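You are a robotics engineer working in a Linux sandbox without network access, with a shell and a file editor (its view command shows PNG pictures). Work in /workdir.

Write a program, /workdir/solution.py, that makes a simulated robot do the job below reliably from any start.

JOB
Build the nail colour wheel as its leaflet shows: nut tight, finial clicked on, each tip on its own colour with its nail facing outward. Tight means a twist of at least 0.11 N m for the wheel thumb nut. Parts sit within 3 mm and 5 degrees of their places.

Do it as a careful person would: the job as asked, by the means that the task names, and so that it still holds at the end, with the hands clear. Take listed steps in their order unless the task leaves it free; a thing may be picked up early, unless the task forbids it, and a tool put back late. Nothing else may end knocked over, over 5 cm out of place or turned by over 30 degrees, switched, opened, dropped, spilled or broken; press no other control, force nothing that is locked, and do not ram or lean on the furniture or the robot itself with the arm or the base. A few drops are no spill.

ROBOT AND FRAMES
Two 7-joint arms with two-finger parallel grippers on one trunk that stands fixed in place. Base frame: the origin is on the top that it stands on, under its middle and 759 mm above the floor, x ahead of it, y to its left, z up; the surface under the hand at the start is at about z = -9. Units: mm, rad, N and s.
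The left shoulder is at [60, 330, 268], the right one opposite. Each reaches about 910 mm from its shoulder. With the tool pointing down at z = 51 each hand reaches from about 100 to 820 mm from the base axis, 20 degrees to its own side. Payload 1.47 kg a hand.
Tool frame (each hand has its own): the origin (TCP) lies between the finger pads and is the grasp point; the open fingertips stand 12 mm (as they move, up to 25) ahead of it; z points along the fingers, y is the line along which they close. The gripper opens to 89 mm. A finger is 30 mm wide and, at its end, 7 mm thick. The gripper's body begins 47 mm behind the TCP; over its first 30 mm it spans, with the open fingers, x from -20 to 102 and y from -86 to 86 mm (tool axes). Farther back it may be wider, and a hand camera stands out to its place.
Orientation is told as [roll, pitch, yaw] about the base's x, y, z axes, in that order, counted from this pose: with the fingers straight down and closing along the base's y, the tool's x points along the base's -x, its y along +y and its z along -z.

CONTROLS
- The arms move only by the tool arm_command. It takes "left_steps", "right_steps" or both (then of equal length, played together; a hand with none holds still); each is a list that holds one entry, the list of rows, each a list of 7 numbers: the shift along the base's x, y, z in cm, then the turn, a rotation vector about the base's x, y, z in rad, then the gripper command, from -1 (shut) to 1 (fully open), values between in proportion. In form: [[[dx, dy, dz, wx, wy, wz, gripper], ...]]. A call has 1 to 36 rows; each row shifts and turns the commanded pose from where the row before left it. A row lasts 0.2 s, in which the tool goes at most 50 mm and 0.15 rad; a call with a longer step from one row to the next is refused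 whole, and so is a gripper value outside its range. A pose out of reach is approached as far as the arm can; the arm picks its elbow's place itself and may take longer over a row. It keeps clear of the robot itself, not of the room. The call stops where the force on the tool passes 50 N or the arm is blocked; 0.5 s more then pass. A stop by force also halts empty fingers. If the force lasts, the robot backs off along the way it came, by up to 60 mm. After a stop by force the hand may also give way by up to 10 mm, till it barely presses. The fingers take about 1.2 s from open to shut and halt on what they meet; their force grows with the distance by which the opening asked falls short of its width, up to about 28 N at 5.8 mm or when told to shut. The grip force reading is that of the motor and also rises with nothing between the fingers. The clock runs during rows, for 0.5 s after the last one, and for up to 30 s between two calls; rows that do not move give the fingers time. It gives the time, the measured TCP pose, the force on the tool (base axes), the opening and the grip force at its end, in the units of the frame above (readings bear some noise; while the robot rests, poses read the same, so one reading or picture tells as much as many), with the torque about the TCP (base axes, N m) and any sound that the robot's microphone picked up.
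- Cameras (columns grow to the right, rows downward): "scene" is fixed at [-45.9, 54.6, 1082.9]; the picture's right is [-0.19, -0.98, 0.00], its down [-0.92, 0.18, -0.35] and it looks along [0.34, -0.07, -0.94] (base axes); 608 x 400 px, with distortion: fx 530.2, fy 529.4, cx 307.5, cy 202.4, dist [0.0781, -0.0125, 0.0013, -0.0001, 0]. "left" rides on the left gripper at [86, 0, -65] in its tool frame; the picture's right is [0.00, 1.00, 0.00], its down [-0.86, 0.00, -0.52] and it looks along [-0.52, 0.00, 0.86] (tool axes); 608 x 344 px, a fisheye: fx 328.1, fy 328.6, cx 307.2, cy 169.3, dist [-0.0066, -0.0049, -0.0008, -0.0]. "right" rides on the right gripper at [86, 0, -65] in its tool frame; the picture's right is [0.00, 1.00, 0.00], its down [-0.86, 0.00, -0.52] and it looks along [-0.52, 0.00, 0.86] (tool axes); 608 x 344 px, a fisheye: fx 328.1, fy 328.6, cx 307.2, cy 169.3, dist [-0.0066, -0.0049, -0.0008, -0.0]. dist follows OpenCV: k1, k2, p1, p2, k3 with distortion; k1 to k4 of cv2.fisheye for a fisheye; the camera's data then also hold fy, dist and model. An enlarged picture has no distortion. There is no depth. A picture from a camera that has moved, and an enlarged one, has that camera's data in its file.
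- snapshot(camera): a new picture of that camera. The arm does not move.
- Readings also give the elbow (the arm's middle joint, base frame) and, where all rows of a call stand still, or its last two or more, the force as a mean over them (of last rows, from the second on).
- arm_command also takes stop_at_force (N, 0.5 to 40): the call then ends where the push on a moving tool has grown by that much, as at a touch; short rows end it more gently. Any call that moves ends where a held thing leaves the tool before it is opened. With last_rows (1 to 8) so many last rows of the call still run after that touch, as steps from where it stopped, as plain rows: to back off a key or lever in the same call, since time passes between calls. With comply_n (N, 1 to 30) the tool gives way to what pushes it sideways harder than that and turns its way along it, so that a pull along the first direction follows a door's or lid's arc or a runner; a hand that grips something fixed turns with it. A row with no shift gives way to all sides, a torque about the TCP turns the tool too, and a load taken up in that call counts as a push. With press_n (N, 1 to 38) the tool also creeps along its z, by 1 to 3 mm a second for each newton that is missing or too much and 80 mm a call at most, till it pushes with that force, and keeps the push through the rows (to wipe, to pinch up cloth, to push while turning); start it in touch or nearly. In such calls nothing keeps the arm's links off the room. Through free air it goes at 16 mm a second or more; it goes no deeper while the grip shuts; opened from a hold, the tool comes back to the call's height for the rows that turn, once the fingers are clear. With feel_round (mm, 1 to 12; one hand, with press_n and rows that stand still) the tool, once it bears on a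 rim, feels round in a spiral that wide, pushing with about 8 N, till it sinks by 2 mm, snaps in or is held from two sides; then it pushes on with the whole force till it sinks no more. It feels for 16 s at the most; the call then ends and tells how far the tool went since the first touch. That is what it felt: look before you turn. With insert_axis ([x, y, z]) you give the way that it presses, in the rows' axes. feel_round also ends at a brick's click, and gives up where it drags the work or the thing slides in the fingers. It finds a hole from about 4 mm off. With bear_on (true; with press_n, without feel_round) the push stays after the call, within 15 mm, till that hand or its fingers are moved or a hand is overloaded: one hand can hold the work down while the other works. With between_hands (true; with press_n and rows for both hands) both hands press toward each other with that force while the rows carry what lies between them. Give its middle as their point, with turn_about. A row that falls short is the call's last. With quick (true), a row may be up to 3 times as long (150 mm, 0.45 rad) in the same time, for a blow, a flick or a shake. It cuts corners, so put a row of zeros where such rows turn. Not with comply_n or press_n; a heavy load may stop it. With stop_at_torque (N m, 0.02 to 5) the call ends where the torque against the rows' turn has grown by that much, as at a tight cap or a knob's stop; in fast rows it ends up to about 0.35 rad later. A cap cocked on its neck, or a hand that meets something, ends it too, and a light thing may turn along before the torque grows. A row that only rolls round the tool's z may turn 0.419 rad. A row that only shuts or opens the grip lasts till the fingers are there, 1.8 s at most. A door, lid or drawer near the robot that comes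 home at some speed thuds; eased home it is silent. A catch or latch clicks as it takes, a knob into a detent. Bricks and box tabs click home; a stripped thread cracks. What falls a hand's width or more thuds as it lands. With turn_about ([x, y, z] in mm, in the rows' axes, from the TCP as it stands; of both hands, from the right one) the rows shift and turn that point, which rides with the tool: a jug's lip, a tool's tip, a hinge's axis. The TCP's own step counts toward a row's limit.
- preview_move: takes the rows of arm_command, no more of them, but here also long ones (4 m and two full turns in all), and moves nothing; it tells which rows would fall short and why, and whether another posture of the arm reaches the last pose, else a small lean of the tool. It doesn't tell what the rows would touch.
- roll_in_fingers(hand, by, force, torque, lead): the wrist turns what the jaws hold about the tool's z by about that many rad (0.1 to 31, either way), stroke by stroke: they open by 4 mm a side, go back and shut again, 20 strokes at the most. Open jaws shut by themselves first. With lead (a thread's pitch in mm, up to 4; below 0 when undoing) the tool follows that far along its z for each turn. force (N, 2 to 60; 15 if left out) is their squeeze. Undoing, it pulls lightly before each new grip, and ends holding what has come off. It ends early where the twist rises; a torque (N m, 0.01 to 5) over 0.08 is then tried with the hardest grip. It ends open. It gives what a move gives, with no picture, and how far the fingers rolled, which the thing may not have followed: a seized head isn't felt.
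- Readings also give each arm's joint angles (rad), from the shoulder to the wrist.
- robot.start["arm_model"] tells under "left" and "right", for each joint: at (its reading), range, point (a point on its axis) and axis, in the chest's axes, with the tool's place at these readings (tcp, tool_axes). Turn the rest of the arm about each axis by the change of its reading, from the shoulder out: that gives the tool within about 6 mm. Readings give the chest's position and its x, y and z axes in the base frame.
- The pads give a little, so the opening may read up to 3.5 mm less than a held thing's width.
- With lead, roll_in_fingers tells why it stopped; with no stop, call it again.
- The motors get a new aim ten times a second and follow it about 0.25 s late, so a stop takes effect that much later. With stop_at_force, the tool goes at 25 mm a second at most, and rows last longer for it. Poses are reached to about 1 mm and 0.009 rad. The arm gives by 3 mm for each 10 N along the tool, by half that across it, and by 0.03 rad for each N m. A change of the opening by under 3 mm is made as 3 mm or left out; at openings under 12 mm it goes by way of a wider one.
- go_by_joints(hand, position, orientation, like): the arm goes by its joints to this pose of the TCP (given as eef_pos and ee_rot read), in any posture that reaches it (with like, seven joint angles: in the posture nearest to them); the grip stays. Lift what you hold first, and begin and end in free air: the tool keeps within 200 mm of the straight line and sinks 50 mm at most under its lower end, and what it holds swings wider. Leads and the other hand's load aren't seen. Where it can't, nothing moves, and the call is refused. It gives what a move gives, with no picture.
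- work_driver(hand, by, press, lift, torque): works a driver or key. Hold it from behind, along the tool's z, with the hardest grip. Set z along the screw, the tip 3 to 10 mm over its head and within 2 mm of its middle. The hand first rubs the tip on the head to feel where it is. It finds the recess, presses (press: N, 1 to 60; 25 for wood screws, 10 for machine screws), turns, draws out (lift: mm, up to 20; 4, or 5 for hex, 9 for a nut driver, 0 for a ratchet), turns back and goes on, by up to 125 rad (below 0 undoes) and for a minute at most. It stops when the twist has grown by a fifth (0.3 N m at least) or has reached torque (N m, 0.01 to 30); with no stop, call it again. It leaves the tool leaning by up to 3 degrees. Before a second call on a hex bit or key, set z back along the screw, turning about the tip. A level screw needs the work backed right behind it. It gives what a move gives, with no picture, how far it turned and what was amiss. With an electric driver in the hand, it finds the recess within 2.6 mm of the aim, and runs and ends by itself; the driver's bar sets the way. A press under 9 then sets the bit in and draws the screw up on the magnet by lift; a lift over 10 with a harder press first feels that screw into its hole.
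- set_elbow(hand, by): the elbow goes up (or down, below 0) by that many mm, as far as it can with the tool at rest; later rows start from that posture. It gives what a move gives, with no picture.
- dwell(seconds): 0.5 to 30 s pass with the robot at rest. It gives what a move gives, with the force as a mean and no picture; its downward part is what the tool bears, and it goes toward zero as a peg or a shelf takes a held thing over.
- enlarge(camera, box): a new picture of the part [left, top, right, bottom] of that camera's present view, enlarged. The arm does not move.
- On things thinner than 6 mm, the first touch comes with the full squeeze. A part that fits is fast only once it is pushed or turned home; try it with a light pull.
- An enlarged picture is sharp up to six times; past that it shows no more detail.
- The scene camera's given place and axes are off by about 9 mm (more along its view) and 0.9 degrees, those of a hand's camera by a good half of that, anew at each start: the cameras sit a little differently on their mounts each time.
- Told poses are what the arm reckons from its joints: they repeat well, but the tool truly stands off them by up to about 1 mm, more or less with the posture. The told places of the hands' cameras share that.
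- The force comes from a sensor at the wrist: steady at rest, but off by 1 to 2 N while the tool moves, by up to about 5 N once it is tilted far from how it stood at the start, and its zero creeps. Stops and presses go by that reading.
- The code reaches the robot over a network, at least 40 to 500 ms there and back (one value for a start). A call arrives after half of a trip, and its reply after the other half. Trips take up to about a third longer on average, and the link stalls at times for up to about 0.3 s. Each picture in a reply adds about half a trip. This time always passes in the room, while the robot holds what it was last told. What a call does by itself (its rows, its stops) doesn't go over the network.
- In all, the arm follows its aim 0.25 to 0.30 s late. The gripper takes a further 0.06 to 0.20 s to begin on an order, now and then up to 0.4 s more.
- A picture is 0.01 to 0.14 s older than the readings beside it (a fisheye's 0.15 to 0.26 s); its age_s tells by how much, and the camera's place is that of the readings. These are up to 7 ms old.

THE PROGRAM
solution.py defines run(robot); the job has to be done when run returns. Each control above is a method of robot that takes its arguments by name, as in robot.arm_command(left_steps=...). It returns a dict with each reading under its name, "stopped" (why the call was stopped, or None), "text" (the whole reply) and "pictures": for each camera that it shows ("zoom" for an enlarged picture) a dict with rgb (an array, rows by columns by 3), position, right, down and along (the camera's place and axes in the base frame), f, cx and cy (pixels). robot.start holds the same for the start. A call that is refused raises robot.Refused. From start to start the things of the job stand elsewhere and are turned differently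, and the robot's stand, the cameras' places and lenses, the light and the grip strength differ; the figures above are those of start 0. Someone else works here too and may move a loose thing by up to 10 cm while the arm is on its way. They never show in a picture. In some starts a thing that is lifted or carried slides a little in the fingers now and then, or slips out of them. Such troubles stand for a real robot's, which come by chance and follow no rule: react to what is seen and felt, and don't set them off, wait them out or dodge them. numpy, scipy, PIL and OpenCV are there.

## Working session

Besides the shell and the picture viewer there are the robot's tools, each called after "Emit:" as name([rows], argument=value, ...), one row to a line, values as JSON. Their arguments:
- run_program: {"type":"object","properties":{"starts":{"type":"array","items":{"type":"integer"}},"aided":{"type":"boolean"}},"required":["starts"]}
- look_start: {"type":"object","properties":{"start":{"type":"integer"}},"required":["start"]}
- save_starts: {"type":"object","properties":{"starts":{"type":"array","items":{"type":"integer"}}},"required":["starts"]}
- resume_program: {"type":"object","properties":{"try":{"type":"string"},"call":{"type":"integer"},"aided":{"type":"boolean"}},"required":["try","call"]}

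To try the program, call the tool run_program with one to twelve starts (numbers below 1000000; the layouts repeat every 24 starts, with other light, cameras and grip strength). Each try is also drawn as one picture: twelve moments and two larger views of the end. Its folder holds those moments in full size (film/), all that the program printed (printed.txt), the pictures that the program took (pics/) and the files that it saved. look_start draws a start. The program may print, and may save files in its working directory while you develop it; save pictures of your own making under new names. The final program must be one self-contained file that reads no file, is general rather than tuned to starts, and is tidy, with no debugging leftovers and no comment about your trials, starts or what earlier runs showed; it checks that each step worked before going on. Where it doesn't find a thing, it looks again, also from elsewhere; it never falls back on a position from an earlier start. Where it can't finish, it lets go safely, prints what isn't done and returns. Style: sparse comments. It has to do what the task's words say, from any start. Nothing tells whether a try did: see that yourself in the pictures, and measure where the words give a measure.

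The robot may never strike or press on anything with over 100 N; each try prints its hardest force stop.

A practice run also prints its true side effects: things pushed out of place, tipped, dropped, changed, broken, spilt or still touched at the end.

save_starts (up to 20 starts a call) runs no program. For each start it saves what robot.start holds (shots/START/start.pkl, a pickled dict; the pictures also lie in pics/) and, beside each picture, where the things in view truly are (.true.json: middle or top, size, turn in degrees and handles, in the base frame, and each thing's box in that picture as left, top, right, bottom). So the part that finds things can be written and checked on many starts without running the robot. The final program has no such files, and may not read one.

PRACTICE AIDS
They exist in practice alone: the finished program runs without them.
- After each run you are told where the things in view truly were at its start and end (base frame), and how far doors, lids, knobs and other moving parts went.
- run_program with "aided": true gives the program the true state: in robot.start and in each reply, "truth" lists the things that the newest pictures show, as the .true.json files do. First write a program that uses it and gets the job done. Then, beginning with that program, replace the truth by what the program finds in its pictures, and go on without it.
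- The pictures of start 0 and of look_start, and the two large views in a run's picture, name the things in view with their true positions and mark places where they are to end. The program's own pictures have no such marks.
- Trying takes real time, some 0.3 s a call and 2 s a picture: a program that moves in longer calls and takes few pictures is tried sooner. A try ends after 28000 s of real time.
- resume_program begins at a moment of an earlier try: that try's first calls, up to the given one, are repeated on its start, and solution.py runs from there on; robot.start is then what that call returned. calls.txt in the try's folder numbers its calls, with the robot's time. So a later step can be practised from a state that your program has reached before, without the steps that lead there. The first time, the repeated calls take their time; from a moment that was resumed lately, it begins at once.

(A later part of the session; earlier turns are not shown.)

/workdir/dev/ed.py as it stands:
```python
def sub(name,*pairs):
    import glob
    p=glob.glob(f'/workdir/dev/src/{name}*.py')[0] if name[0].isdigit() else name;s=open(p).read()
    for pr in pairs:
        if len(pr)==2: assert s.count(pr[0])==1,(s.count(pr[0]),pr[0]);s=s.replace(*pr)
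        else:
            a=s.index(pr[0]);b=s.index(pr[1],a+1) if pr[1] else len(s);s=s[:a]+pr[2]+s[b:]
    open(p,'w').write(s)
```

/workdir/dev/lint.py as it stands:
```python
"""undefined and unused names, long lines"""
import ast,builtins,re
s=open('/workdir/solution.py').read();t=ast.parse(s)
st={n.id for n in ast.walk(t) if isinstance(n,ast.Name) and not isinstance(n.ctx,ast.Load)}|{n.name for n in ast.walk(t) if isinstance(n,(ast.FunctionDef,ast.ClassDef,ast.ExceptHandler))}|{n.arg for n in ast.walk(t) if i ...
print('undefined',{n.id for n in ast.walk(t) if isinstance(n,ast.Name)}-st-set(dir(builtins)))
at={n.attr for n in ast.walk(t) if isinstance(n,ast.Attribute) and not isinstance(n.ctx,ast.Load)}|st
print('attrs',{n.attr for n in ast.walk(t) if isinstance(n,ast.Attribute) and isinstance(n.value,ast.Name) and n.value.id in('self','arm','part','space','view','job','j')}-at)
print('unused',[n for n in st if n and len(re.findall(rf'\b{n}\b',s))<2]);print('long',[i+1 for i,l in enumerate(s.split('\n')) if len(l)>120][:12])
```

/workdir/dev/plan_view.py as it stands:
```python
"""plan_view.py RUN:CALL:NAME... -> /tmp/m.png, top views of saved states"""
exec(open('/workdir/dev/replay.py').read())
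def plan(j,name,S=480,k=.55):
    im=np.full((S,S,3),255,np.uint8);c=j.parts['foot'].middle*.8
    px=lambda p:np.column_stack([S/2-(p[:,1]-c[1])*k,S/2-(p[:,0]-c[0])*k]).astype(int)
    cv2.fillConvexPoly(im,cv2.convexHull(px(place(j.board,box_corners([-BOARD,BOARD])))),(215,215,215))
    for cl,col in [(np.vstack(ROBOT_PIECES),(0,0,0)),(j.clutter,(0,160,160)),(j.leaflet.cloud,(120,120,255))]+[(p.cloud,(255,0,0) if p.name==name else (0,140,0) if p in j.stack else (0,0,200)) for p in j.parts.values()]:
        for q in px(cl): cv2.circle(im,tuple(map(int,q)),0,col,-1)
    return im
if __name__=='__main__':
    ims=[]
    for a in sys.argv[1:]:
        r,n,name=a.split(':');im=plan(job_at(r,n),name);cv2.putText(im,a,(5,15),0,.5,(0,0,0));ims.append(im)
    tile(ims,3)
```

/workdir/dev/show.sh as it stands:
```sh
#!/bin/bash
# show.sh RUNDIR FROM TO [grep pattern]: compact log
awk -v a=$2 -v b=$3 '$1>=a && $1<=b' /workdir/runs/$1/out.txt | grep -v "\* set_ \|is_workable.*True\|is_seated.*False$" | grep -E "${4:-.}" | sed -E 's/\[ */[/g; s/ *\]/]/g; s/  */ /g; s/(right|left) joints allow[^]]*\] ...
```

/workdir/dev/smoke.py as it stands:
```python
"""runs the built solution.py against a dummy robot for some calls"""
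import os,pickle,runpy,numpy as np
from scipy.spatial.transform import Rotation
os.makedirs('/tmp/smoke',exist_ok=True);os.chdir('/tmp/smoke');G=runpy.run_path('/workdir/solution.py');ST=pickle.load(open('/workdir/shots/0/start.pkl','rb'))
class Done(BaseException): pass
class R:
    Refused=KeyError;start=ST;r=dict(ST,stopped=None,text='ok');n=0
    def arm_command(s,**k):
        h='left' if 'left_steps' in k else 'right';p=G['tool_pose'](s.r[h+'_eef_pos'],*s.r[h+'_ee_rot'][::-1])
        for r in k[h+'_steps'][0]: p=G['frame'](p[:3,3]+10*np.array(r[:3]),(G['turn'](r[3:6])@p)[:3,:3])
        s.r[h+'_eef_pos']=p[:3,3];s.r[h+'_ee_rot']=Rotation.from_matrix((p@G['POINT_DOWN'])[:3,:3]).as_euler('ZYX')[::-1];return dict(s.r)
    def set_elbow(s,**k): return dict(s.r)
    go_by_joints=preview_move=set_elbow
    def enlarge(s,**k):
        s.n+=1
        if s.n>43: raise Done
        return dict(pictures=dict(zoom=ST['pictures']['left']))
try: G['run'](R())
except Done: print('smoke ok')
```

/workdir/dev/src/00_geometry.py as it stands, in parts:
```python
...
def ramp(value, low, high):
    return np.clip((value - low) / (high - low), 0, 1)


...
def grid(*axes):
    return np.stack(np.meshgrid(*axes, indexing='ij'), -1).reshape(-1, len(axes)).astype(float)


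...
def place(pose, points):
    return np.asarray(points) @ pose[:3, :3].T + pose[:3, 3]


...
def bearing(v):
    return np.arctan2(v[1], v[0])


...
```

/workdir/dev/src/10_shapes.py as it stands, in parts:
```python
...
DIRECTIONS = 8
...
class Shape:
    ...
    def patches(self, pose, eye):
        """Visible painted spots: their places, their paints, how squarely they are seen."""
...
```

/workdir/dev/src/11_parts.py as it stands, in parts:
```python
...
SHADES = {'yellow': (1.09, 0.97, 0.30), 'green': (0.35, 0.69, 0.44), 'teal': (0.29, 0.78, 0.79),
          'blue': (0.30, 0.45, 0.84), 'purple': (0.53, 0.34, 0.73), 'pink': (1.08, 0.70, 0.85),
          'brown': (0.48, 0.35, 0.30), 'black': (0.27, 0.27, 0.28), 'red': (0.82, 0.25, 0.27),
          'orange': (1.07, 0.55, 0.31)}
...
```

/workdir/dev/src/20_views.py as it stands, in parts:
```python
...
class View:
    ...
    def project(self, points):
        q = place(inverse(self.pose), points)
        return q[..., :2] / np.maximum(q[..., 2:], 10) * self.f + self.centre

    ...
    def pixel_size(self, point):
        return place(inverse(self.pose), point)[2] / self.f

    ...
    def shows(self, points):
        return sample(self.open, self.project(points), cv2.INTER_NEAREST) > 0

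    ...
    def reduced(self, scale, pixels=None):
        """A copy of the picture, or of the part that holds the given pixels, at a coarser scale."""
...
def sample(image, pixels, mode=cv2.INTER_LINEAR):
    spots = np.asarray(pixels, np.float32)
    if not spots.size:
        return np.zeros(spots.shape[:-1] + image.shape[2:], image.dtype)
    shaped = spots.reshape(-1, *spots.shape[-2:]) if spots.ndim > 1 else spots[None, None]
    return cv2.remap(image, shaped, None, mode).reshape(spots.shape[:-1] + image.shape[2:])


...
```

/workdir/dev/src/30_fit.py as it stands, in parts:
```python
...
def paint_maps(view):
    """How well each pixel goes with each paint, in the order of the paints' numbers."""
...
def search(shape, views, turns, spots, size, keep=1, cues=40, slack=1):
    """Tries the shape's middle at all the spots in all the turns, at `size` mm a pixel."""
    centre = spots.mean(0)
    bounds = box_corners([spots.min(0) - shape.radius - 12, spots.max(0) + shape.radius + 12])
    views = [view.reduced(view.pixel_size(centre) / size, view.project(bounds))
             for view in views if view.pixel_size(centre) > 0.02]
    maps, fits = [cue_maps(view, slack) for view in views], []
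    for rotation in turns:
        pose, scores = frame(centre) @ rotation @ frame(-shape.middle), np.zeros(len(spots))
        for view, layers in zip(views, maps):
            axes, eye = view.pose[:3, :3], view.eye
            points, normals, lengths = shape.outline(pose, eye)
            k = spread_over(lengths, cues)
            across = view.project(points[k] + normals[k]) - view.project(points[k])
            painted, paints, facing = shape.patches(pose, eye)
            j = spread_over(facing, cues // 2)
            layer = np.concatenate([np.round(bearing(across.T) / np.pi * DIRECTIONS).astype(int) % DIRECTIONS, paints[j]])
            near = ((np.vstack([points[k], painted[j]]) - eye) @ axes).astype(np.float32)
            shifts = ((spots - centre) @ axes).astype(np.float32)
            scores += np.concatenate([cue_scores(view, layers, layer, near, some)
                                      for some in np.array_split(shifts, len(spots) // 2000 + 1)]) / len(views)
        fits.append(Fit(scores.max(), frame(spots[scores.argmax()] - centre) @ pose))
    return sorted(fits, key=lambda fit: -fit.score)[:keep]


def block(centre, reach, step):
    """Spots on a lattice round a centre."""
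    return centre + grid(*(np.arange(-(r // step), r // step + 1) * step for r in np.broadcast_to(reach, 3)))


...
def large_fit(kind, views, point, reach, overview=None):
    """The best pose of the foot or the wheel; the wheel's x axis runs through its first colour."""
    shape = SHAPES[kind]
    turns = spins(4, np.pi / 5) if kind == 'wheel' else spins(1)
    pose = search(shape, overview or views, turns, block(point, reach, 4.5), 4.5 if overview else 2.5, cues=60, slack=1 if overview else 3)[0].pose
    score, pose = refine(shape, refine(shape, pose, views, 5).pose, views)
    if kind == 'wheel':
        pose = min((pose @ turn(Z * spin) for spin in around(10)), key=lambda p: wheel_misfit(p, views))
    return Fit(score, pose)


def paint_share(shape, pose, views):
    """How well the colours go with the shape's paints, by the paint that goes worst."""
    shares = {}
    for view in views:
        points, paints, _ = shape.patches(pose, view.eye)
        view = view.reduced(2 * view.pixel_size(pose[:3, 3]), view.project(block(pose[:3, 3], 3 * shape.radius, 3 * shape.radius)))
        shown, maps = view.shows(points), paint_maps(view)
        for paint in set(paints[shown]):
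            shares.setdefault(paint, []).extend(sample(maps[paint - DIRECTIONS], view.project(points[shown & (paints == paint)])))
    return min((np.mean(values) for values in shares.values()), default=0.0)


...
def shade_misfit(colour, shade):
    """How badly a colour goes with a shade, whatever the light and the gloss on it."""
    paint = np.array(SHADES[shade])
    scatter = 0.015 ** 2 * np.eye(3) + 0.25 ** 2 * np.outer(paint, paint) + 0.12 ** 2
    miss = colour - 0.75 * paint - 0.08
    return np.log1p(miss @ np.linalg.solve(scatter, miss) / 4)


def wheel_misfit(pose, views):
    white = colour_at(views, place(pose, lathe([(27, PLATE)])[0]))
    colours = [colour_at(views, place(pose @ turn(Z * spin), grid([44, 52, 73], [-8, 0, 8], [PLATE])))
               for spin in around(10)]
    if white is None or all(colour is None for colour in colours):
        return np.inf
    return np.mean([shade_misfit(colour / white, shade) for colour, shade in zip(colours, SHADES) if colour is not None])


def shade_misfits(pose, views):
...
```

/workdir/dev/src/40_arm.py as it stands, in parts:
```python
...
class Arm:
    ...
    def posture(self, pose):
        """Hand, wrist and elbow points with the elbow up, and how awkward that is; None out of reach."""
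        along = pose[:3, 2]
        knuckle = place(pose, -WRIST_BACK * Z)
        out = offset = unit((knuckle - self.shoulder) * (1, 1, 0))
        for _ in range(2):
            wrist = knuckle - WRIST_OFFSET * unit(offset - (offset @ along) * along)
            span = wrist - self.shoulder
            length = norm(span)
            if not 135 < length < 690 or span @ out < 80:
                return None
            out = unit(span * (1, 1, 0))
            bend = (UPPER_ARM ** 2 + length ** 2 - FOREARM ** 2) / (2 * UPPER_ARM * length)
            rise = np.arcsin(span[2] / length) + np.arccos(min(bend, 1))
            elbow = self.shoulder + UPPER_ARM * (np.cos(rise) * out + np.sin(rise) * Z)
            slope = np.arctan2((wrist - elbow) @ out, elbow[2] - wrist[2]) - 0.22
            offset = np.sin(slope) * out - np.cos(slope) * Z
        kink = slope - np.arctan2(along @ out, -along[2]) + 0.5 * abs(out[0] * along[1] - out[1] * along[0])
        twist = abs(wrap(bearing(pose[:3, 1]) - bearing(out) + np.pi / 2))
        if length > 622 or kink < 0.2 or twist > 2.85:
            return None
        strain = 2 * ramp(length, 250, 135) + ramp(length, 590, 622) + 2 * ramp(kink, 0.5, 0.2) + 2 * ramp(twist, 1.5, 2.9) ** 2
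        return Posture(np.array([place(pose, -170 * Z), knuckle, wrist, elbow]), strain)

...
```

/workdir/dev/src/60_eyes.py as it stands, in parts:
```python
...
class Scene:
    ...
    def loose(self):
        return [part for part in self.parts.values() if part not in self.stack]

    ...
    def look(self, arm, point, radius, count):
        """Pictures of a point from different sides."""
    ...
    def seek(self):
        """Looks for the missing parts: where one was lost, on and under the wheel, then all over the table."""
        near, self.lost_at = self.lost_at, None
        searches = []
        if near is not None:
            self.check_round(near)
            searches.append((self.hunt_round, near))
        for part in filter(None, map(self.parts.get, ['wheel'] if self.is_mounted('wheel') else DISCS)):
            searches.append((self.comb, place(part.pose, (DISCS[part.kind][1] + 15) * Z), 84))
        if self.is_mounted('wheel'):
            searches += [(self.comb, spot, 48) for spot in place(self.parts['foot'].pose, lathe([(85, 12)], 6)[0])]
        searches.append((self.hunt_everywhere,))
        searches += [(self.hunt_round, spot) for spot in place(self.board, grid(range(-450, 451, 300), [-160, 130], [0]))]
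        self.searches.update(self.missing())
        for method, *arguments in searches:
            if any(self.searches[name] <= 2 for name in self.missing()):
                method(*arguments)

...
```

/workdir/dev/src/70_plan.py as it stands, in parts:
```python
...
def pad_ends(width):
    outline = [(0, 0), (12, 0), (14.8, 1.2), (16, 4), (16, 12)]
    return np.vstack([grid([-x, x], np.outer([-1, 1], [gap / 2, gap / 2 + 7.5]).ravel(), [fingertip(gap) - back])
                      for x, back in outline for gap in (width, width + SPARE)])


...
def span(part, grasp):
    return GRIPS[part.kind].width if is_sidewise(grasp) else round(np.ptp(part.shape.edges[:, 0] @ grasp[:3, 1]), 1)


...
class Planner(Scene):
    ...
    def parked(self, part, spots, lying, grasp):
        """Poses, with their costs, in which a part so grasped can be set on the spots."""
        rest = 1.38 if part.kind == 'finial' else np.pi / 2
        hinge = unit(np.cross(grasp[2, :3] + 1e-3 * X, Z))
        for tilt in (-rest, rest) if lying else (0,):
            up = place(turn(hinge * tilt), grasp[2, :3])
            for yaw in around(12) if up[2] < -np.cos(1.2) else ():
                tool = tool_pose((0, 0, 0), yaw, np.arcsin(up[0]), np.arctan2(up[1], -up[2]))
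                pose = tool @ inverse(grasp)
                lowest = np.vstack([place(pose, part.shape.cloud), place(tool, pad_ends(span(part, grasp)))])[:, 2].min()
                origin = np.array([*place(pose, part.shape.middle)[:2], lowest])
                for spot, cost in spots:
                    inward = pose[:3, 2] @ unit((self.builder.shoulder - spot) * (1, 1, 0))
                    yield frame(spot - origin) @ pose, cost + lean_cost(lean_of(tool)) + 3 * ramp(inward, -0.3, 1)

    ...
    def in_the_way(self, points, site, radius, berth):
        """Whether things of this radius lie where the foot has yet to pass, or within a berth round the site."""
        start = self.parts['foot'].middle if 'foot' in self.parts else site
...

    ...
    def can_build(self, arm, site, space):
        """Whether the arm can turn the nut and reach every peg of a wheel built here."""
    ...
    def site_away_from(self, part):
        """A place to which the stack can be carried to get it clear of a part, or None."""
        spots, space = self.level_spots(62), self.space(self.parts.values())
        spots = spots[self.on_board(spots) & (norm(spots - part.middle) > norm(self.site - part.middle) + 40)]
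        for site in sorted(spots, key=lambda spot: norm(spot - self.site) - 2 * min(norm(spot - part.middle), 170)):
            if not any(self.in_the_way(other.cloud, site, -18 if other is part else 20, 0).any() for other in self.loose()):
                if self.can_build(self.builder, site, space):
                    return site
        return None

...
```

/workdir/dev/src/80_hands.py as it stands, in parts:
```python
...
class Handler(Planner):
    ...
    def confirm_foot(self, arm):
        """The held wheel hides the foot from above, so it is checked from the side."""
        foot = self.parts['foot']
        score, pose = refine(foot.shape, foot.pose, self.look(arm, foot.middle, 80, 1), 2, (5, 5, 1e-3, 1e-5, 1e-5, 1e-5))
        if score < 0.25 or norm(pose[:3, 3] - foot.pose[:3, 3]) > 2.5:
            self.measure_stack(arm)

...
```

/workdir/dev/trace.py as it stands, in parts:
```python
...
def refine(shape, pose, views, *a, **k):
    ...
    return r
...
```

```bash
cd /workdir && PYTHONPATH=dev python3 - <<'E'
from ed import sub
sub('30',("""            layer = np.concatenate([np.round(bearing(across.T) / np.pi * DIRECTIONS).astype(int) % DIRECTIONS, paints[j]])
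""","""            directions = np.round(bearing(across.T) / np.pi * DIRECTIONS).astype(int) % DIRECTIONS
            layer = np.concatenate([directions, paints[j]])
"""),
("""    pose = search(shape, overview or views, turns, block(point, reach, 4.5), 4.5 if overview else 2.5, cues=60, slack=1 if overview else 3)[0].pose
""","""    size, slack = (4.5, 1) if overview else (2.5, 3)
    pose = search(shape, overview or views, turns, block(point, reach, 4.5), size, cues=60, slack=slack)[0].pose
"""),
("def paint_share","    return min((np.mean(values)",'''def paint_share(shape, pose, views):
    """How well the colours go with the shape's paints, by the paint that goes worst."""
    shares, bounds = {}, block(pose[:3, 3], 3 * shape.radius, 3 * shape.radius)
    for view in views:
        points, paints, _ = shape.patches(pose, view.eye)
        view = view.reduced(2 * view.pixel_size(pose[:3, 3]), view.project(bounds))
        shown, maps = view.shows(points), paint_maps(view)
        for paint in set(paints[shown]):
            pixels = view.project(points[shown & (paints == paint)])
            shares.setdefault(paint, []).extend(sample(maps[paint - DIRECTIONS], pixels))
'''),
("""    return np.mean([shade_misfit(colour / white, shade) for colour, shade in zip(colours, SHADES) if colour is not None])
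""","""    return np.mean([shade_misfit(colour / white, shade)
                    for colour, shade in zip(colours, SHADES) if colour is not None])
"""))
sub('40',("""        strain = 2 * ramp(length, 250, 135) + ramp(length, 590, 622) + 2 * ramp(kink, 0.5, 0.2) + 2 * ramp(twist, 1.5, 2.9) ** 2
""","""        strain = (2 * ramp(length, 250, 135) + ramp(length, 590, 622)
                  + 2 * ramp(kink, 0.5, 0.2) + 2 * ramp(twist, 1.5, 2.9) ** 2)
"""))
sub('60',("""        searches += [(self.hunt_round, spot) for spot in place(self.board, grid(range(-450, 451, 300), [-160, 130], [0]))]
""","""        patches = place(self.board, grid(range(-450, 451, 300), [-160, 130], [0]))
        searches += [(self.hunt_round, spot) for spot in patches]
"""))
sub('70',("""                lowest = np.vstack([place(pose, part.shape.cloud), place(tool, pad_ends(span(part, grasp)))])[:, 2].min()
""","""                pads = place(tool, pad_ends(span(part, grasp)))
                lowest = np.vstack([place(pose, part.shape.cloud), pads])[:, 2].min()
"""),
("""            if not any(self.in_the_way(other.cloud, site, -18 if other is part else 20, 0).any() for other in self.loose()):
                if self.can_build(self.builder, site, space):
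                    return site
""","""            is_barred = any(self.in_the_way(other.cloud, site, -18 if other is part else 20, 0).any()
                            for other in self.loose())
            if not is_barred and self.can_build(self.builder, site, space):
                return site
"""))
sub('80',("""        score, pose = refine(foot.shape, foot.pose, self.look(arm, foot.middle, 80, 1), 2, (5, 5, 1e-3, 1e-5, 1e-5, 1e-5))
""","""        views = self.look(arm, foot.middle, 80, 1)
        score, pose = refine(foot.shape, foot.pose, views, 2, (5, 5, 1e-3, 1e-5, 1e-5, 1e-5))
"""))
E
dev/build.sh && python3 dev/lint.py; dev/par.sh dev/mock.py 39 33; dev/build.sh dev/trace.py && python3 dev/smoke.py
```

```text
2298 solution.py
undefined set()
attrs set()
unused []
long []
39 15/15 n16 20s/830 mc3 fin79(r542 l18 b4.1 c2)>0/l68
33 15/15 n22 37s/1303 mc4 tip90*(r640 l0 b7.0 c30)>90/l0 tip90(r163 l30 b6.2 c14)>90/l30 tip90(r325 l31 b4.0 c8)>90/l30
2412 solution.py
smoke ok
```

Emit:
run_program(starts=[1013,1018,1025,1010,1014,1031,1016,1012,1021,1009])

```text
start 1013: the program ran to its end; ended at 5459 s after 3205 calls; force stops 0; side effects: cw orange on the floor; picture: runs/030_start1013/film.png
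truly, at the start (base frame, mm): wheel foot middle [334.0, 289.0, 50.0], turned 146.0 degrees; wheel collar middle [446.0, 440.0, 18.0], turned -8.0 degrees; shade wheel middle [529.0, 564.0, 14.0], turned 81.0 degrees; shade tip middle [231.0, 72.0, 28.0], turned 34.0 degrees; shade tip middle [210.0, 305.0, 28.0], turned -173.0 degrees; shade tip middle [147.0, 215.0, 28.0], turned -156.0 degrees; shade tip middle [292.0, 407.0, 28.0], turned 122.0 degrees; shade tip middle [80.0, 44.0, 28.0], turned -137.0 degrees; shade tip middle [123.0, 49.0, 28.0], turned -146.0 degrees; shade tip middle [-67.0, 277.0, 20.0], turned 82.0 degrees; shade tip middle [221.0, 221.0, 28.0], turned -87.0 degrees; wheel thumb nut middle [366.0, 419.0, 10.0], turned -116.0 degrees; wheel finial middle [441.0, 348.0, 15.0], turned 6.0 degrees; colour wheel leaflet middle [487.0, 139.0, 127.0], turned -137.0 degrees; wheel board middle [337.0, 317.0, -1.0], turned -134.0 degrees
truly, at the end (base frame, mm): wheel foot middle [388.0, 310.0, 50.0], turned 150.0 degrees; wheel collar middle [388.0, 310.0, 34.0], turned 69.0 degrees; shade wheel middle [388.0, 310.0, 60.0], turned -136.0 degrees; shade tip middle [344.0, 357.0, 79.0], turned -135.0 degrees; shade tip middle [-838.0, 432.0, -746.0], turned 67.0 degrees; shade tip middle [330.0, 283.0, 79.0], turned -66.0 degrees; shade tip middle [357.0, 254.0, 79.0], turned -27.0 degrees; shade tip middle [396.0, 247.0, 79.0], turned 8.0 degrees; shade tip middle [431.0, 264.0, 79.0], turned 42.0 degrees; shade tip middle [450.0, 299.0, 79.0], turned 79.0 degrees; shade tip middle [445.0, 338.0, 79.0], turned 115.0 degrees; shade tip middle [418.0, 367.0, 79.0], turned 152.0 degrees; shade tip middle [379.0, 374.0, 79.0], turned -171.0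 degrees; wheel thumb nut middle [388.0, 310.0, 79.0], turned -124.0 degrees; wheel finial middle [388.0, 310.0, 103.0], turned -4.0 degrees
Not in place: orange

start 1018: the program ran to its end; ended at 3836 s after 2384 calls; force stops 0; side effects: none; picture: runs/030_start1018/film.png
truly, at the start (base frame, mm): wheel foot middle [306.0, 361.0, 46.0], turned 50.0 degrees; wheel collar middle [431.0, 387.0, 14.0], turned -66.0 degrees; shade wheel middle [556.0, 565.0, 10.0], turned 16.0 degrees; shade tip middle [196.0, -24.0, 24.0], turned -167.0 degrees; shade tip middle [53.0, 213.0, 16.0], turned 45.0 degrees; shade tip middle [229.0, 288.0, 24.0], turned 138.0 degrees; shade tip middle [183.0, 64.0, 24.0], turned 88.0 degrees; shade tip middle [128.0, 47.0, 24.0], turned 164.0 degrees; shade tip middle [219.0, 15.0, 24.0], turned -98.0 degrees; shade tip middle [142.0, 153.0, 24.0], turned -161.0 degrees; shade tip middle [187.0, 235.0, 24.0], turned -68.0 degrees; shade tip middle [228.0, 144.0, 24.0], turned 116.0 degrees; wheel thumb nut middle [337.0, 235.0, 7.0], turned 14.0 degrees; wheel finial middle [376.0, 128.0, 3.0], turned -100.0 degrees; wheel board middle [374.0, 314.0, -5.0], turned -131.0 degrees; colour wheel leaflet middle [564.0, 168.0, 124.0], turned -130.0 degrees
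truly, at the end (base frame, mm): wheel foot middle [385.0, 385.0, 46.0], turned 49.0 degrees; wheel collar middle [385.0, 385.0, 30.0], turned -105.0 degrees; shade wheel middle [385.0, 386.0, 56.0], turned 131.0 degrees; shade tip middle [433.0, 428.0, 75.0], turned 131.0 degrees; shade tip middle [399.0, 448.0, 75.0], turned 169.0 degrees; shade tip middle [360.0, 445.0, 75.0], turned -156.0 degrees; shade tip middle [330.0, 419.0, 75.0], turned -120.0 degrees; shade tip middle [321.0, 380.0, 75.0], turned -86.0 degrees; shade tip middle [337.0, 344.0, 75.0], turned -50.0 degrees; shade tip middle [371.0, 324.0, 75.0], turned -12.0 degrees; shade tip middle [410.0, 327.0, 75.0], turned 24.0 degrees; shade tip middle [440.0, 353.0, 75.0], turned 59.0 degrees; shade tip middle [449.0, 392.0, 75.0], turned 96.0 degrees; wheel thumb nut middle [385.0, 385.0, 75.0], turned 114.0 degrees; wheel finial middle [385.0, 385.0, 100.0], turned 89.0 degrees
The colour wheel is built.

start 1025: the program ran to its end; ended at 2192 s after 1193 calls; force stops 0; side effects: none; picture: runs/030_start1025/film.png
truly, at the start (base frame, mm): wheel foot middle [256.0, -321.0, 52.0], turned -136.0 degrees; wheel collar middle [520.0, -383.0, 21.0], turned -82.0 degrees; shade wheel middle [154.0, -135.0, 17.0], turned -73.0 degrees; shade tip middle [408.0, -356.0, 31.0], turned 142.0 degrees; shade tip middle [461.0, -607.0, 23.0], turned 85.0 degrees; shade tip middle [433.0, -457.0, 31.0], turned 164.0 degrees; shade tip middle [641.0, -382.0, 31.0], turned -108.0 degrees; shade tip middle [569.0, -447.0, 31.0], turned -49.0 degrees; shade tip middle [478.0, -465.0, 31.0], turned 52.0 degrees; shade tip middle [549.0, -609.0, 7.0], turned -39.0 degrees;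 shade tip middle [598.0, -480.0, 31.0], turned 144.0 degrees; shade tip middle [653.0, -595.0, 31.0], turned 77.0 degrees; shade tip middle [502.0, -486.0, 31.0], turned 137.0 degrees; wheel thumb nut middle [410.0, -406.0, 14.0], turned 148.0 degrees; wheel finial middle [376.0, -106.0, 12.0], turned 65.0 degrees; colour wheel leaflet middle [554.0, -116.0, 131.0], turned -40.0 degrees
truly, at the end (base frame, mm): wheel foot middle [364.0, -225.0, 53.0], turned -140.0 degrees; wheel collar middle [364.0, -225.0, 37.0], turned -66.0 degrees; shade wheel middle [364.0, -225.0, 63.0], turned -99.0 degrees; shade tip middle [300.0, -215.0, 82.0], turned -98.0 degrees; shade tip middle [307.0, -254.0, 82.0], turned -63.0 degrees; shade tip middle [334.0, -282.0, 82.0], turned -26.0 degrees; shade tip middle [373.0, -288.0, 82.0], turned 9.0 degrees; shade tip middle [408.0, -270.0, 82.0], turned 44.0 degrees; shade tip middle [426.0, -235.0, 82.0], turned 81.0 degrees; shade tip middle [420.0, -196.0, 82.0], turned 117.0 degrees; shade tip middle [392.0, -168.0, 82.0], turned 154.0 degrees; shade tip middle [353.0, -162.0, 82.0], turned -171.0 degrees; shade tip middle [318.0, -180.0, 82.0], turned -133.0 degrees; wheel thumb nut middle [364.0, -225.0, 82.0], turned 152.0 degrees; wheel finial middle [364.0, -225.0, 106.0], turned 175.0 degrees
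The colour wheel is built.

start 1010: the program ran to its end; ended at 1854 s after 1210 calls; force stops 0; side effects: none; picture: runs/030_start1010/film.png
truly, at the start (base frame, mm): wheel foot middle [340.0, -334.0, 52.0], turned 52.0 degrees; wheel collar middle [324.0, -185.0, 20.0], turned 134.0 degrees; shade wheel middle [150.0, -107.0, 16.0], turned -93.0 degrees; shade tip middle [640.0, -346.0, 22.0], turned 73.0 degrees; shade tip middle [690.0, -635.0, 22.0], turned 107.0 degrees; shade tip middle [727.0, -450.0, 30.0], turned 179.0 degrees; shade tip middle [513.0, -352.0, 30.0], turned -102.0 degrees; shade tip middle [677.0, -409.0, 30.0], turned 169.0 degrees; shade tip middle [471.0, -405.0, 30.0], turned 166.0 degrees; shade tip middle [590.0, -525.0, 30.0], turned -128.0 degrees; shade tip middle [441.0, -368.0, 30.0], turned -17.0 degrees; shade tip middle [499.0, -582.0, 5.0], turned -34.0 degrees; shade tip middle [469.0, -290.0, 30.0], turned 104.0 degrees; wheel thumb nut middle [257.0, -274.0, 6.0], turned 60.0 degrees; wheel finial middle [360.0, -158.0, 17.0], turned -69.0 degrees; colour wheel leaflet middle [558.0, -74.0, 129.0], turned -51.0 degrees
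truly, at the end (base frame, mm): wheel foot middle [370.0, -217.0, 52.0], turned 52.0 degrees; wheel collar middle [370.0, -217.0, 36.0], turned 98.0 degrees; shade wheel middle [370.0, -218.0, 62.0], turned -52.0 degrees; shade tip middle [320.0, -257.0, 81.0], turned -52.0 degrees; shade tip middle [352.0, -279.0, 81.0], turned -17.0 degrees; shade tip middle [392.0, -278.0, 81.0], turned 20.0 degrees; shade tip middle [422.0, -254.0, 81.0], turned 56.0 degrees; shade tip middle [433.0, -216.0, 81.0], turned 91.0 degrees; shade tip middle [420.0, -178.0, 81.0], turned 128.0 degrees; shade tip middle [387.0, -156.0, 81.0], turned 164.0 degrees; shade tip middle [348.0, -158.0, 81.0], turned -158.0 degrees; shade tip middle [317.0, -182.0, 81.0], turned -124.0 degrees; shade tip middle [306.0, -220.0, 81.0], turned -88.0 degrees; wheel thumb nut middle [370.0, -217.0, 81.0], turned 60.0 degrees; wheel finial middle [370.0, -217.0, 105.0], turned -92.0 degrees
The colour wheel is built.

start 1014: the program ran to its end; ended at 2588 s after 1520 calls; force stops 0; side effects: none; picture: runs/030_start1014/film.png
truly, at the start (base frame, mm): wheel foot middle [594.0, 315.0, 53.0], turned -149.0 degrees; wheel collar middle [506.0, 390.0, 21.0], turned -2.0 degrees; shade wheel middle [768.0, 501.0, 17.0], turned 35.0 degrees; shade tip middle [481.0, 270.0, 31.0], turned 63.0 degrees; shade tip middle [207.0, 133.0, 23.0], turned -94.0 degrees; shade tip middle [419.0, 308.0, 31.0], turned 67.0 degrees; shade tip middle [376.0, 179.0, 31.0], turned -39.0 degrees; shade tip middle [604.0, 432.0, 31.0], turned 19.0 degrees; shade tip middle [323.0, 143.0, 31.0], turned 35.0 degrees; shade tip middle [232.0, 292.0, 7.0], turned 31.0 degrees; shade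 tip middle [454.0, 319.0, 31.0], turned -72.0 degrees; shade tip middle [185.0, 309.0, 23.0], turned -21.0 degrees; shade tip middle [554.0, 416.0, 31.0], turned 163.0 degrees; wheel thumb nut middle [622.0, 489.0, 10.0], turned -150.0 degrees; wheel finial middle [747.0, 339.0, 18.0], turned -161.0 degrees; colour wheel leaflet middle [658.0, 122.0, 130.0], turned -148.0 degrees
truly, at the end (base frame, mm): wheel foot middle [595.0, 314.0, 53.0], turned -150.0 degrees; wheel collar middle [595.0, 314.0, 37.0], turned 17.0 degrees; shade wheel middle [595.0, 314.0, 63.0], turned 62.0 degrees; shade tip middle [652.0, 285.0, 82.0], turned 61.0 degrees; shade tip middle [658.0, 324.0, 82.0], turned 97.0 degrees; shade tip middle [641.0, 359.0, 82.0], turned 134.0 degrees; shade tip middle [606.0, 377.0, 82.0], turned 171.0 degrees; shade tip middle [567.0, 371.0, 82.0], turned -153.0 degrees; shade tip middle [538.0, 344.0, 82.0], turned -118.0 degrees; shade tip middle [532.0, 305.0, 82.0], turned -81.0 degrees; shade tip middle [549.0, 269.0, 82.0], turned -45.0 degrees; shade tip middle [584.0, 251.0, 82.0], turned -12.0 degrees; shade tip middle [623.0, 257.0, 82.0], turned 28.0 degrees; wheel thumb nut middle [595.0, 314.0, 82.0], turned 34.0 degrees; wheel finial middle [595.0, 314.0, 106.0], turned -6.0 degrees
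The colour wheel is built.

start 1031: the program ran to its end; ended at 1991 s after 1297 calls; force stops 0; side effects: none; picture: runs/030_start1031/film.png
truly, at the start (base frame, mm): wheel foot middle [402.0, -229.0, 54.0], turned -14.0 degrees; wheel collar middle [290.0, -284.0, 22.0], turned 137.0 degrees; shade wheel middle [180.0, -177.0, 18.0], turned 121.0 degrees; shade tip middle [683.0, -349.0, 31.0], turned -21.0 degrees; shade tip middle [562.0, -680.0, 23.0], turned 20.0 degrees; shade tip middle [779.0, -421.0, 31.0], turned -114.0 degrees; shade tip middle [742.0, -497.0, 31.0], turned -67.0 degrees; shade tip middle [595.0, -405.0, 31.0], turned -11.0 degrees; shade tip middle [572.0, -371.0, 31.0], turned 97.0 degrees; shade tip middle [553.0, -549.0, 23.0], turned 21.0 degrees; shade tip middle [566.0, -495.0, 31.0], turned 33.0 degrees; shade tip middle [779.0, -573.0, 23.0], turned 146.0 degrees; shade tip middle [505.0, -371.0, 31.0], turned -45.0 degrees; wheel thumb nut middle [432.0, -374.0, 14.0], turned 138.0 degrees; wheel finial middle [362.0, -54.0, 15.0], turned 63.0 degrees; colour wheel leaflet middle [585.0, -90.0, 131.0], turned -37.0 degrees
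truly, at the end (base frame, mm): wheel foot middle [402.0, -229.0, 54.0], turned -15.0 degrees; wheel collar middle [402.0, -229.0, 38.0], turned 148.0 degrees; shade wheel middle [402.0, -229.0, 64.0], turned 127.0 degrees; shade tip middle [453.0, -190.0, 82.0], turned 128.0 degrees; shade tip middle [421.0, -167.0, 82.0], turned 165.0 degrees; shade tip middle [381.0, -168.0, 82.0], turned -159.0 degrees; shade tip middle [350.0, -192.0, 82.0], turned -123.0 degrees; shade tip middle [339.0, -229.0, 82.0], turned -89.0 degrees; shade tip middle [352.0, -267.0, 82.0], turned -53.0 degrees; shade tip middle [384.0, -290.0, 82.0], turned -18.0 degrees; shade tip middle [423.0, -289.0, 82.0], turned 19.0 degrees; shade tip middle [455.0, -265.0, 82.0], turned 55.0 degrees; shade tip middle [466.0, -227.0, 82.0], turned 91.0 degrees; wheel thumb nut middle [402.0, -229.0, 83.0], turned 54.0 degrees; wheel finial middle [402.0, -229.0, 107.0], turned -77.0 degrees
The colour wheel is built.

start 1016: the program ran to its end; ended at 2257 s after 1383 calls; force stops 0; side effects: none; picture: runs/030_start1016/film.png
truly, at the start (base frame, mm): wheel foot middle [401.0, -256.0, 46.0], turned -42.0 degrees; wheel collar middle [333.0, -328.0, 14.0], turned -125.0 degrees; shade wheel middle [156.0, -142.0, 10.0], turned -45.0 degrees; shade tip middle [394.0, -461.0, 0.0], turned -54.0 degrees; shade tip middle [710.0, -617.0, 15.0], turned 29.0 degrees; shade tip middle [585.0, -411.0, 23.0], turned 23.0 degrees; shade tip middle [245.0, -344.0, -1.0], turned -40.0 degrees; shade tip middle [495.0, -407.0, 23.0], turned 169.0 degrees; shade tip middle [474.0, -475.0, 23.0], turned -86.0 degrees; shade tip middle [564.0, -473.0, 23.0], turned 168.0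 degrees; shade tip middle [374.0, -344.0, 23.0], turned -157.0 degrees; shade tip middle [517.0, -566.0, 0.0], turned -29.0 degrees; shade tip middle [334.0, -418.0, -1.0], turned -35.0 degrees; wheel thumb nut middle [281.0, -214.0, 6.0], turned -153.0 degrees; wheel finial middle [359.0, -47.0, 3.0], turned -107.0 degrees; wheel board middle [387.0, -270.0, -5.0], turned -42.0 degrees
truly, at the end (base frame, mm): wheel foot middle [401.0, -256.0, 46.0], turned -42.0 degrees; wheel collar middle [401.0, -255.0, 30.0], turned -123.0 degrees; shade wheel middle [401.0, -256.0, 56.0], turned -140.0 degrees; shade tip middle [360.0, -207.0, 74.0], turned -141.0 degrees; shade tip middle [339.0, -240.0, 74.0], turned -105.0 degrees; shade tip middle [342.0, -279.0, 74.0], turned -68.0 degrees; shade tip middle [367.0, -309.0, 74.0], turned -33.0 degrees; shade tip middle [405.0, -319.0, 74.0], turned 3.0 degrees; shade tip middle [442.0, -304.0, 74.0], turned 41.0 degrees; shade tip middle [463.0, -271.0, 74.0], turned 77.0 degrees; shade tip middle [460.0, -232.0, 74.0], turned 113.0 degrees; shade tip middle [435.0, -202.0, 74.0], turned 148.0 degrees; shade tip middle [397.0, -192.0, 74.0], turned -176.0 degrees; wheel thumb nut middle [401.0, -256.0, 75.0], turned 61.0 degrees; wheel finial middle [401.0, -256.0, 99.0], turned -69.0 degrees
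The colour wheel is built.

start 1012: the program ran to its end; ended at 1968 s after 1292 calls; force stops 0; side effects: none; picture: runs/030_start1012/film.png
truly, at the start (base frame, mm): wheel foot middle [394.0, -196.0, 53.0], turned -32.0 degrees; wheel collar middle [393.0, -304.0, 21.0], turned 153.0 degrees; shade wheel middle [171.0, -89.0, 17.0], turned -122.0 degrees; shade tip middle [519.0, -376.0, 31.0], turned -140.0 degrees; shade tip middle [569.0, -513.0, 23.0], turned 66.0 degrees; shade tip middle [710.0, -343.0, 31.0], turned 12.0 degrees; shade tip middle [599.0, -369.0, 31.0], turned -105.0 degrees; shade tip middle [394.0, -383.0, 7.0], turned 144.0 degrees; shade tip middle [344.0, -288.0, 31.0], turned -162.0 degrees; shade tip middle [621.0, -471.0, 31.0], turned -14.0 degrees; shade tip middle [466.0, -345.0, 31.0], turned -52.0 degrees; shade tip middle [605.0, -598.0, 23.0], turned -7.0 degrees; shade tip middle [724.0, -254.0, 7.0], turned -38.0 degrees; wheel thumb nut middle [487.0, -279.0, 14.0], turned 78.0 degrees; wheel finial middle [446.0, -116.0, 10.0], turned -173.0 degrees; colour wheel leaflet middle [540.0, -20.0, 131.0], turned -31.0 degrees
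truly, at the end (base frame, mm): wheel foot middle [395.0, -196.0, 53.0], turned -32.0 degrees; wheel collar middle [394.0, -196.0, 37.0], turned 128.0 degrees; shade wheel middle [394.0, -196.0, 63.0], turned -164.0 degrees; shade tip middle [377.0, -135.0, 82.0], turned -163.0 degrees; shade tip middle [344.0, -156.0, 82.0], turned -127.0 degrees; shade tip middle [330.0, -194.0, 82.0], turned -91.0 degrees; shade tip middle [341.0, -231.0, 82.0], turned -56.0 degrees; shade tip middle [372.0, -256.0, 82.0], turned -20.0 degrees; shade tip middle [412.0, -257.0, 82.0], turned 15.0 degrees; shade tip middle [444.0, -235.0, 82.0], turned 51.0 degrees; shade tip middle [458.0, -198.0, 82.0], turned 87.0 degrees; shade tip middle [447.0, -160.0, 82.0], turned 125.0 degrees; shade tip middle [416.0, -136.0, 82.0], turned 159.0 degrees; wheel thumb nut middle [395.0, -196.0, 82.0], turned -163.0 degrees; wheel finial middle [395.0, -196.0, 107.0], turned -40.0 degrees
The colour wheel is built.

start 1021: the program ran to its end; ended at 2839 s after 1759 calls; force stops 0; side effects: none; picture: runs/030_start1021/film.png
truly, at the start (base frame, mm): wheel foot middle [296.0, -309.0, 55.0], turned -158.0 degrees; wheel collar middle [429.0, -362.0, 23.0], turned -79.0 degrees; shade wheel middle [140.0, -114.0, 19.0], turned 37.0 degrees; shade tip middle [291.0, -494.0, 24.0], turned -80.0 degrees; shade tip middle [530.0, -602.0, 32.0], turned 16.0 degrees; shade tip middle [319.0, -434.0, 8.0], turned 131.0 degrees; shade tip middle [349.0, -196.0, 32.0], turned -26.0 degrees; shade tip middle [673.0, -421.0, 8.0], turned 133.0 degrees; shade tip middle [439.0, -412.0, 32.0], turned 42.0 degrees; shade tip middle [409.0, -552.0, 8.0], turned 125.0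 degrees; shade tip middle [596.0, -574.0, 32.0], turned -120.0 degrees; shade tip middle [639.0, -661.0, 24.0], turned -37.0 degrees; shade tip middle [504.0, -419.0, 32.0], turned -123.0 degrees; wheel thumb nut middle [455.0, -453.0, 15.0], turned 12.0 degrees; wheel finial middle [414.0, -125.0, 11.0], turned 30.0 degrees; colour wheel leaflet middle [566.0, -119.0, 132.0], turned -52.0 degrees
truly, at the end (base frame, mm): wheel foot middle [373.0, -241.0, 55.0], turned -161.0 degrees; wheel collar middle [373.0, -241.0, 39.0], turned -15.0 degrees; shade wheel middle [373.0, -241.0, 65.0], turned -102.0 degrees; shade tip middle [310.0, -228.0, 83.0], turned -101.0 degrees; shade tip middle [315.0, -267.0, 83.0], turned -66.0 degrees; shade tip middle [340.0, -296.0, 83.0], turned -31.0 degrees; shade tip middle [379.0, -304.0, 83.0], turned 7.0 degrees; shade tip middle [415.0, -288.0, 83.0], turned 42.0 degrees; shade tip middle [435.0, -254.0, 83.0], turned 77.0 degrees; shade tip middle [431.0, -215.0, 83.0], turned 114.0 degrees; shade tip middle [405.0, -185.0, 83.0], turned 150.0 degrees; shade tip middle [366.0, -177.0, 83.0], turned -173.0 degrees; shade tip middle [330.0, -193.0, 83.0], turned -138.0 degrees; wheel thumb nut middle [373.0, -241.0, 84.0], turned 5.0 degrees; wheel finial middle [373.0, -241.0, 108.0], turned 26.0 degrees
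The colour wheel is built.

start 1009: the program ran to its end; ended at 2135 s after 1362 calls; force stops 0; side effects: none; picture: runs/030_start1009/film.png
truly, at the start (base frame, mm): wheel foot middle [514.0, 343.0, 52.0], turned -105.0 degrees; wheel collar middle [362.0, 122.0, 20.0], turned -40.0 degrees; shade wheel middle [261.0, 71.0, 16.0], turned 42.0 degrees; shade tip middle [609.0, 427.0, 29.0], turned 18.0 degrees; shade tip middle [766.0, 449.0, 29.0], turned -112.0 degrees; shade tip middle [606.0, 519.0, 29.0], turned 180.0 degrees; shade tip middle [552.0, 198.0, 21.0], turned 85.0 degrees; shade tip middle [658.0, 245.0, 5.0], turned 46.0 degrees; shade tip middle [720.0, 554.0, 29.0], turned -146.0 degrees; shade tip middle [777.0, 336.0, 21.0], turned 136.0 degrees; shade tip middle [457.0, 237.0, 29.0], turned 157.0 degrees; shade tip middle [763.0, 358.0, 5.0], turned 73.0 degrees; shade tip middle [595.0, 251.0, 29.0], turned -35.0 degrees; wheel thumb nut middle [516.0, 169.0, 8.0], turned -119.0 degrees; wheel finial middle [336.0, 241.0, 17.0], turned 59.0 degrees; buffer block middle [243.0, 669.0, 9.0], turned 22.0 degrees
truly, at the end (base frame, mm): wheel foot middle [515.0, 343.0, 52.0], turned -105.0 degrees; shade wheel middle [515.0, 343.0, 62.0], turned 151.0 degrees; shade tip middle [545.0, 399.0, 80.0], turned 151.0 degrees; shade tip middle [507.0, 406.0, 80.0], turned -173.0 degrees; shade tip middle [471.0, 389.0, 80.0], turned -136.0 degrees; shade tip middle [452.0, 355.0, 80.0], turned -101.0 degrees; shade tip middle [457.0, 316.0, 80.0], turned -65.0 degrees; shade tip middle [484.0, 287.0, 80.0], turned -29.0 degrees; shade tip middle [523.0, 280.0, 80.0], turned 8.0 degrees; shade tip middle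 [559.0, 297.0, 80.0], turned 44.0 degrees; shade tip middle [577.0, 331.0, 80.0], turned 80.0 degrees; shade tip middle [572.0, 370.0, 80.0], turned 115.0 degrees; wheel thumb nut middle [515.0, 343.0, 81.0], turned -84.0 degrees; wheel finial middle [515.0, 343.0, 105.0], turned 177.0 degrees; nail drill bit middle [166.0, 875.0, 24.0], turned to -0.0 degrees (shut 0.0, open 360.0); buffer block middle [243.0, 669.0, 9.0], turned 22.0 degrees
truly, parts that move: nail drill bit turns from 0 (shut) to 360 (open) degrees: -0 at the start, -0 to -0 on the way, -0 at the end
The colour wheel is built.
```

```bash
cd /workdir; cp -r dev/src dev/keep/v3; for d in runs/030_*; do echo "== $d $(tail -1 $d/out.txt)"; W=150 dev/show.sh $(basename $d) 0 100000 'Trying|thud|make_way|nudge'; done; W=170 dev/show.sh 030_start1013 0 420 | grep -v go_b | head -50
```

```text
== runs/030_start1009 1362   2135 real 2773.28
== runs/030_start1010 1210   1854 real 2507.58
== runs/030_start1012 1292   1968 real 2598.4
 474 673 Trying again: the fingers missed the wheel
 486 688 Trying again: the wheel is no longer in its place
== runs/030_start1013 3205   5459 real 6423.81
 186 335 Trying again: it found no way there; nothing moved
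 194 366 Trying again: it found no way there; nothing moved
 613 959 Trying again: the nut has moved
 628 980 Trying again: the nut is no longer in its place
1136 1915 Trying again: it found no way there; nothing moved
1208 2052 Trying again: it found no way there; nothing moved
1280 2187 Trying again: it found no way there; nothing moved
1357 2333 Trying again: it found no way there; nothing moved
1464 2544 * [142 554.9 164.1] F [0.2 1.2 1.2] heard: thud | the held thing left the tool; the commanded pose is now the measured one
1464 2546 Trying again: the held thing left the tool; the commanded pose is now the measured one
1465 2546 * [142.3 555.1 164.3] F [0.1 0.9 1.4] heard: thud, thud, thud
== runs/030_start1014 1520   2588 real 3199.46
1287 2239 * [386.8 172 164.8] F [-0.4 -0.3 -1] heard: thud | the held thing left the tool; the commanded pose is now the measured one
1287 2241 Trying again: the held thing left the tool; the commanded pose is now the measured one
== runs/030_start1016 1383   2257 real 2843.97
 369 558 Trying again: no clear way for the arm
 681 1220 Trying again: no clear way for the arm
== runs/030_start1018 2384   3836 real 4730.12
 171 323 Trying again: it found no way there; nothing moved
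 305 428 Trying again: it found no way there; nothing moved
 336 467 Trying again: it found no way there; nothing moved
 443 518 Trying again: no clear way for the arm
1583 2512 Trying again: it found no way there; nothing moved
== runs/030_start1021 1759   2839 real 3459.15
 425 653 Trying again: the fingers missed the wheel
 438 673 Trying again: the wheel is no longer in its place
 557 858 Trying again: the held thing left the tool; the commanded pose is now the measured one
 955 1602 Trying again: the held thing left the tool; the commanded pose is now the measured one
 959 1604 * [339.6 137.3 290.4] F [-0.7 0.4 -0.5] heard: thud | the held thing left the tool; the commanded pose is now the measured one
 959 1607 Trying again: the held thing left the tool; the commanded pose is now the measured one
1471 2426 Trying again: the held thing left the tool; the commanded pose is now the measured one
== runs/030_start1025 1193   2191 real 2709.67
 216 359 Trying again: the foot is no longer in its place
== runs/030_start1031 1297   1991 real 2638.57
 747 1224 Trying again: the held thing left the tool; the commanded pose is now the measured one
 82 114 survey 
 82 114 hunt 
 99 171 examine l [80 45 28] -> blue[79.8 44.8 27.5]t0 0.61 
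 108 183 examine l [123 49 27] -> pink[122.9 49.2 27.9]t0 0.6 
 120 201 examine l [231 72 28] -> red[231.2 71.9 27.5]t0 0.67 
 133 225 examine l [-71 73 19] -> orange[-70.2 72.4 19]t0 0.51 
 144 243 examine l [7 213 19] -> purple[7.4 212.1 19.4]t0 0.51 
 155 263 examine l [147 216 27] -> green[146.8 215 27.9]t0 0.63 
 165 276 examine l [221 220 27] -> black[221 221 27.5]t0 0.67 
 177 292 examine l [-67 278 19] -> brown[-66.2 277.2 19.7]t0 0.53 
 186 335 !! Refused it found no way there; nothing moved in ['examine', 'close_ups', 'look', 'use', 'travel', 'follow', 'square_up', 'control', 'call', 'call', '_answer']
 186 335 examine l [211 305 28] -> raised 
 186 335 Trying again: it found no way there; nothing moved
 186 335 recover 
 189 338 !! Refused it found no way there; nothing moved in ['recover', 'ease', 'follow', 'square_up', 'control', 'call', 'call', '_answer'] ([2.95, 288.33, 252.61, -1.44
 189 338 recover 
 190 340 hunt 
 194 366 !! Refused it found no way there; nothing moved in ['examine', 'close_ups', 'look', 'travel', 'follow', 'square_up', 'control', 'call', 'call', '_answer'] ([1.91
 194 366 examine l [211 305 28] -> raised 
 194 366 Trying again: it found no way there; nothing moved
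 194 366 recover 
 195 367 hunt 
 268 427 examine l [211 305 28] -> yellow[210.5 305.2 27.7]t0 0.64 
 281 446 examine l [442 348 15] -> finial[440.7 348.1 14.7]t79 0.6 
 290 458 examine l [292 407 27] -> teal[292 406.9 27.2]t0 0.64 
 301 472 examine l [366 418 10] -> nut[366.8 418.6 10.4]t0 0.66 
 310 484 examine l [446 440 18] -> collar[445.9 439.7 17.8]t0 0.29 
 310 484 hunt 
 310 484 hunt 
 310 484 seek 
 310 484 add foot
 310 484 stand_foot 
 320 497 examine l [334 289 49] foot -> foot[333.5 288.6 49.1]t0 0.63 
 320 497 choose_site l [387.4 310.8 2.9] table -5.07 clutter 164
 320 497 shift_part finial[440.7 348.1 14.7]t79
 337 530 examine r [441 348 15] finial -> finial[440.7 347.8 14.2]t79 0.63 
 338 530 is_workable r finial[440.7 347.8 14.2]t79 30 False False 12.62
 339 530 is_workable r finial[440.7 347.8 14.2]t79 30 False False 12.79
 340 530 is_workable r finial[440.7 347.8 14.2]t79 30 False False 17.29
 341 530 is_workable r finial[440.7 347.8 14.2]t79 30 False False 18.09
 350 548 pick r finial[440.7 347.8 14.2]t79 0.57 [-0.5 -0.1 -0] polar [1.07, 767.31, 34.96, -1.08, 0.59, -0.16] bite 3.72 gap 25.7 q [1.3 1.1 -0.3 1.1 -0.4 0.6 1.5]
 357 561 set_down [181.7 51 2.9] [1.2, 380.97, 64.82, -2.25, -0.79, -0.0]
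 358 561 * stop_=5 [0 0 4.9] F [0.2 -0.3 0.1] 
 359 563 * stop_=3.5 [-0.1 -0.1 -0.2] F [0.1 -0.1 0.5] TOUCH
 374 586 examine r [182 51 19] finial -> finial[181.5 50 18.9]t0 0.48 
 374 586 shift_part nut[366.8 418.6 10.4]t0
 392 617 examine l [367 419 10] nut -> nut[366.4 419.1 10.7]t0 0.68 
 400 632 pick l nut[366.4 419.1 10.7]t0 0.67 [-0.5 -0 0] polar [0.28, 319.42, 30.94, -1.45, -0.13, 0.0] bite 11.46 gap 25.9 q [-0.8 -0 0.6 2.8 -0.3 0.4 -1.2]
 403 636 set_down [362.6 458.7 2.9] [0.39, 329.35, 60.32, -1.44, -0.13, -0.0]
 404 636 * stop_=5 [0.1 -0 4.5] F [0.2 0.6 -0.6] 
```

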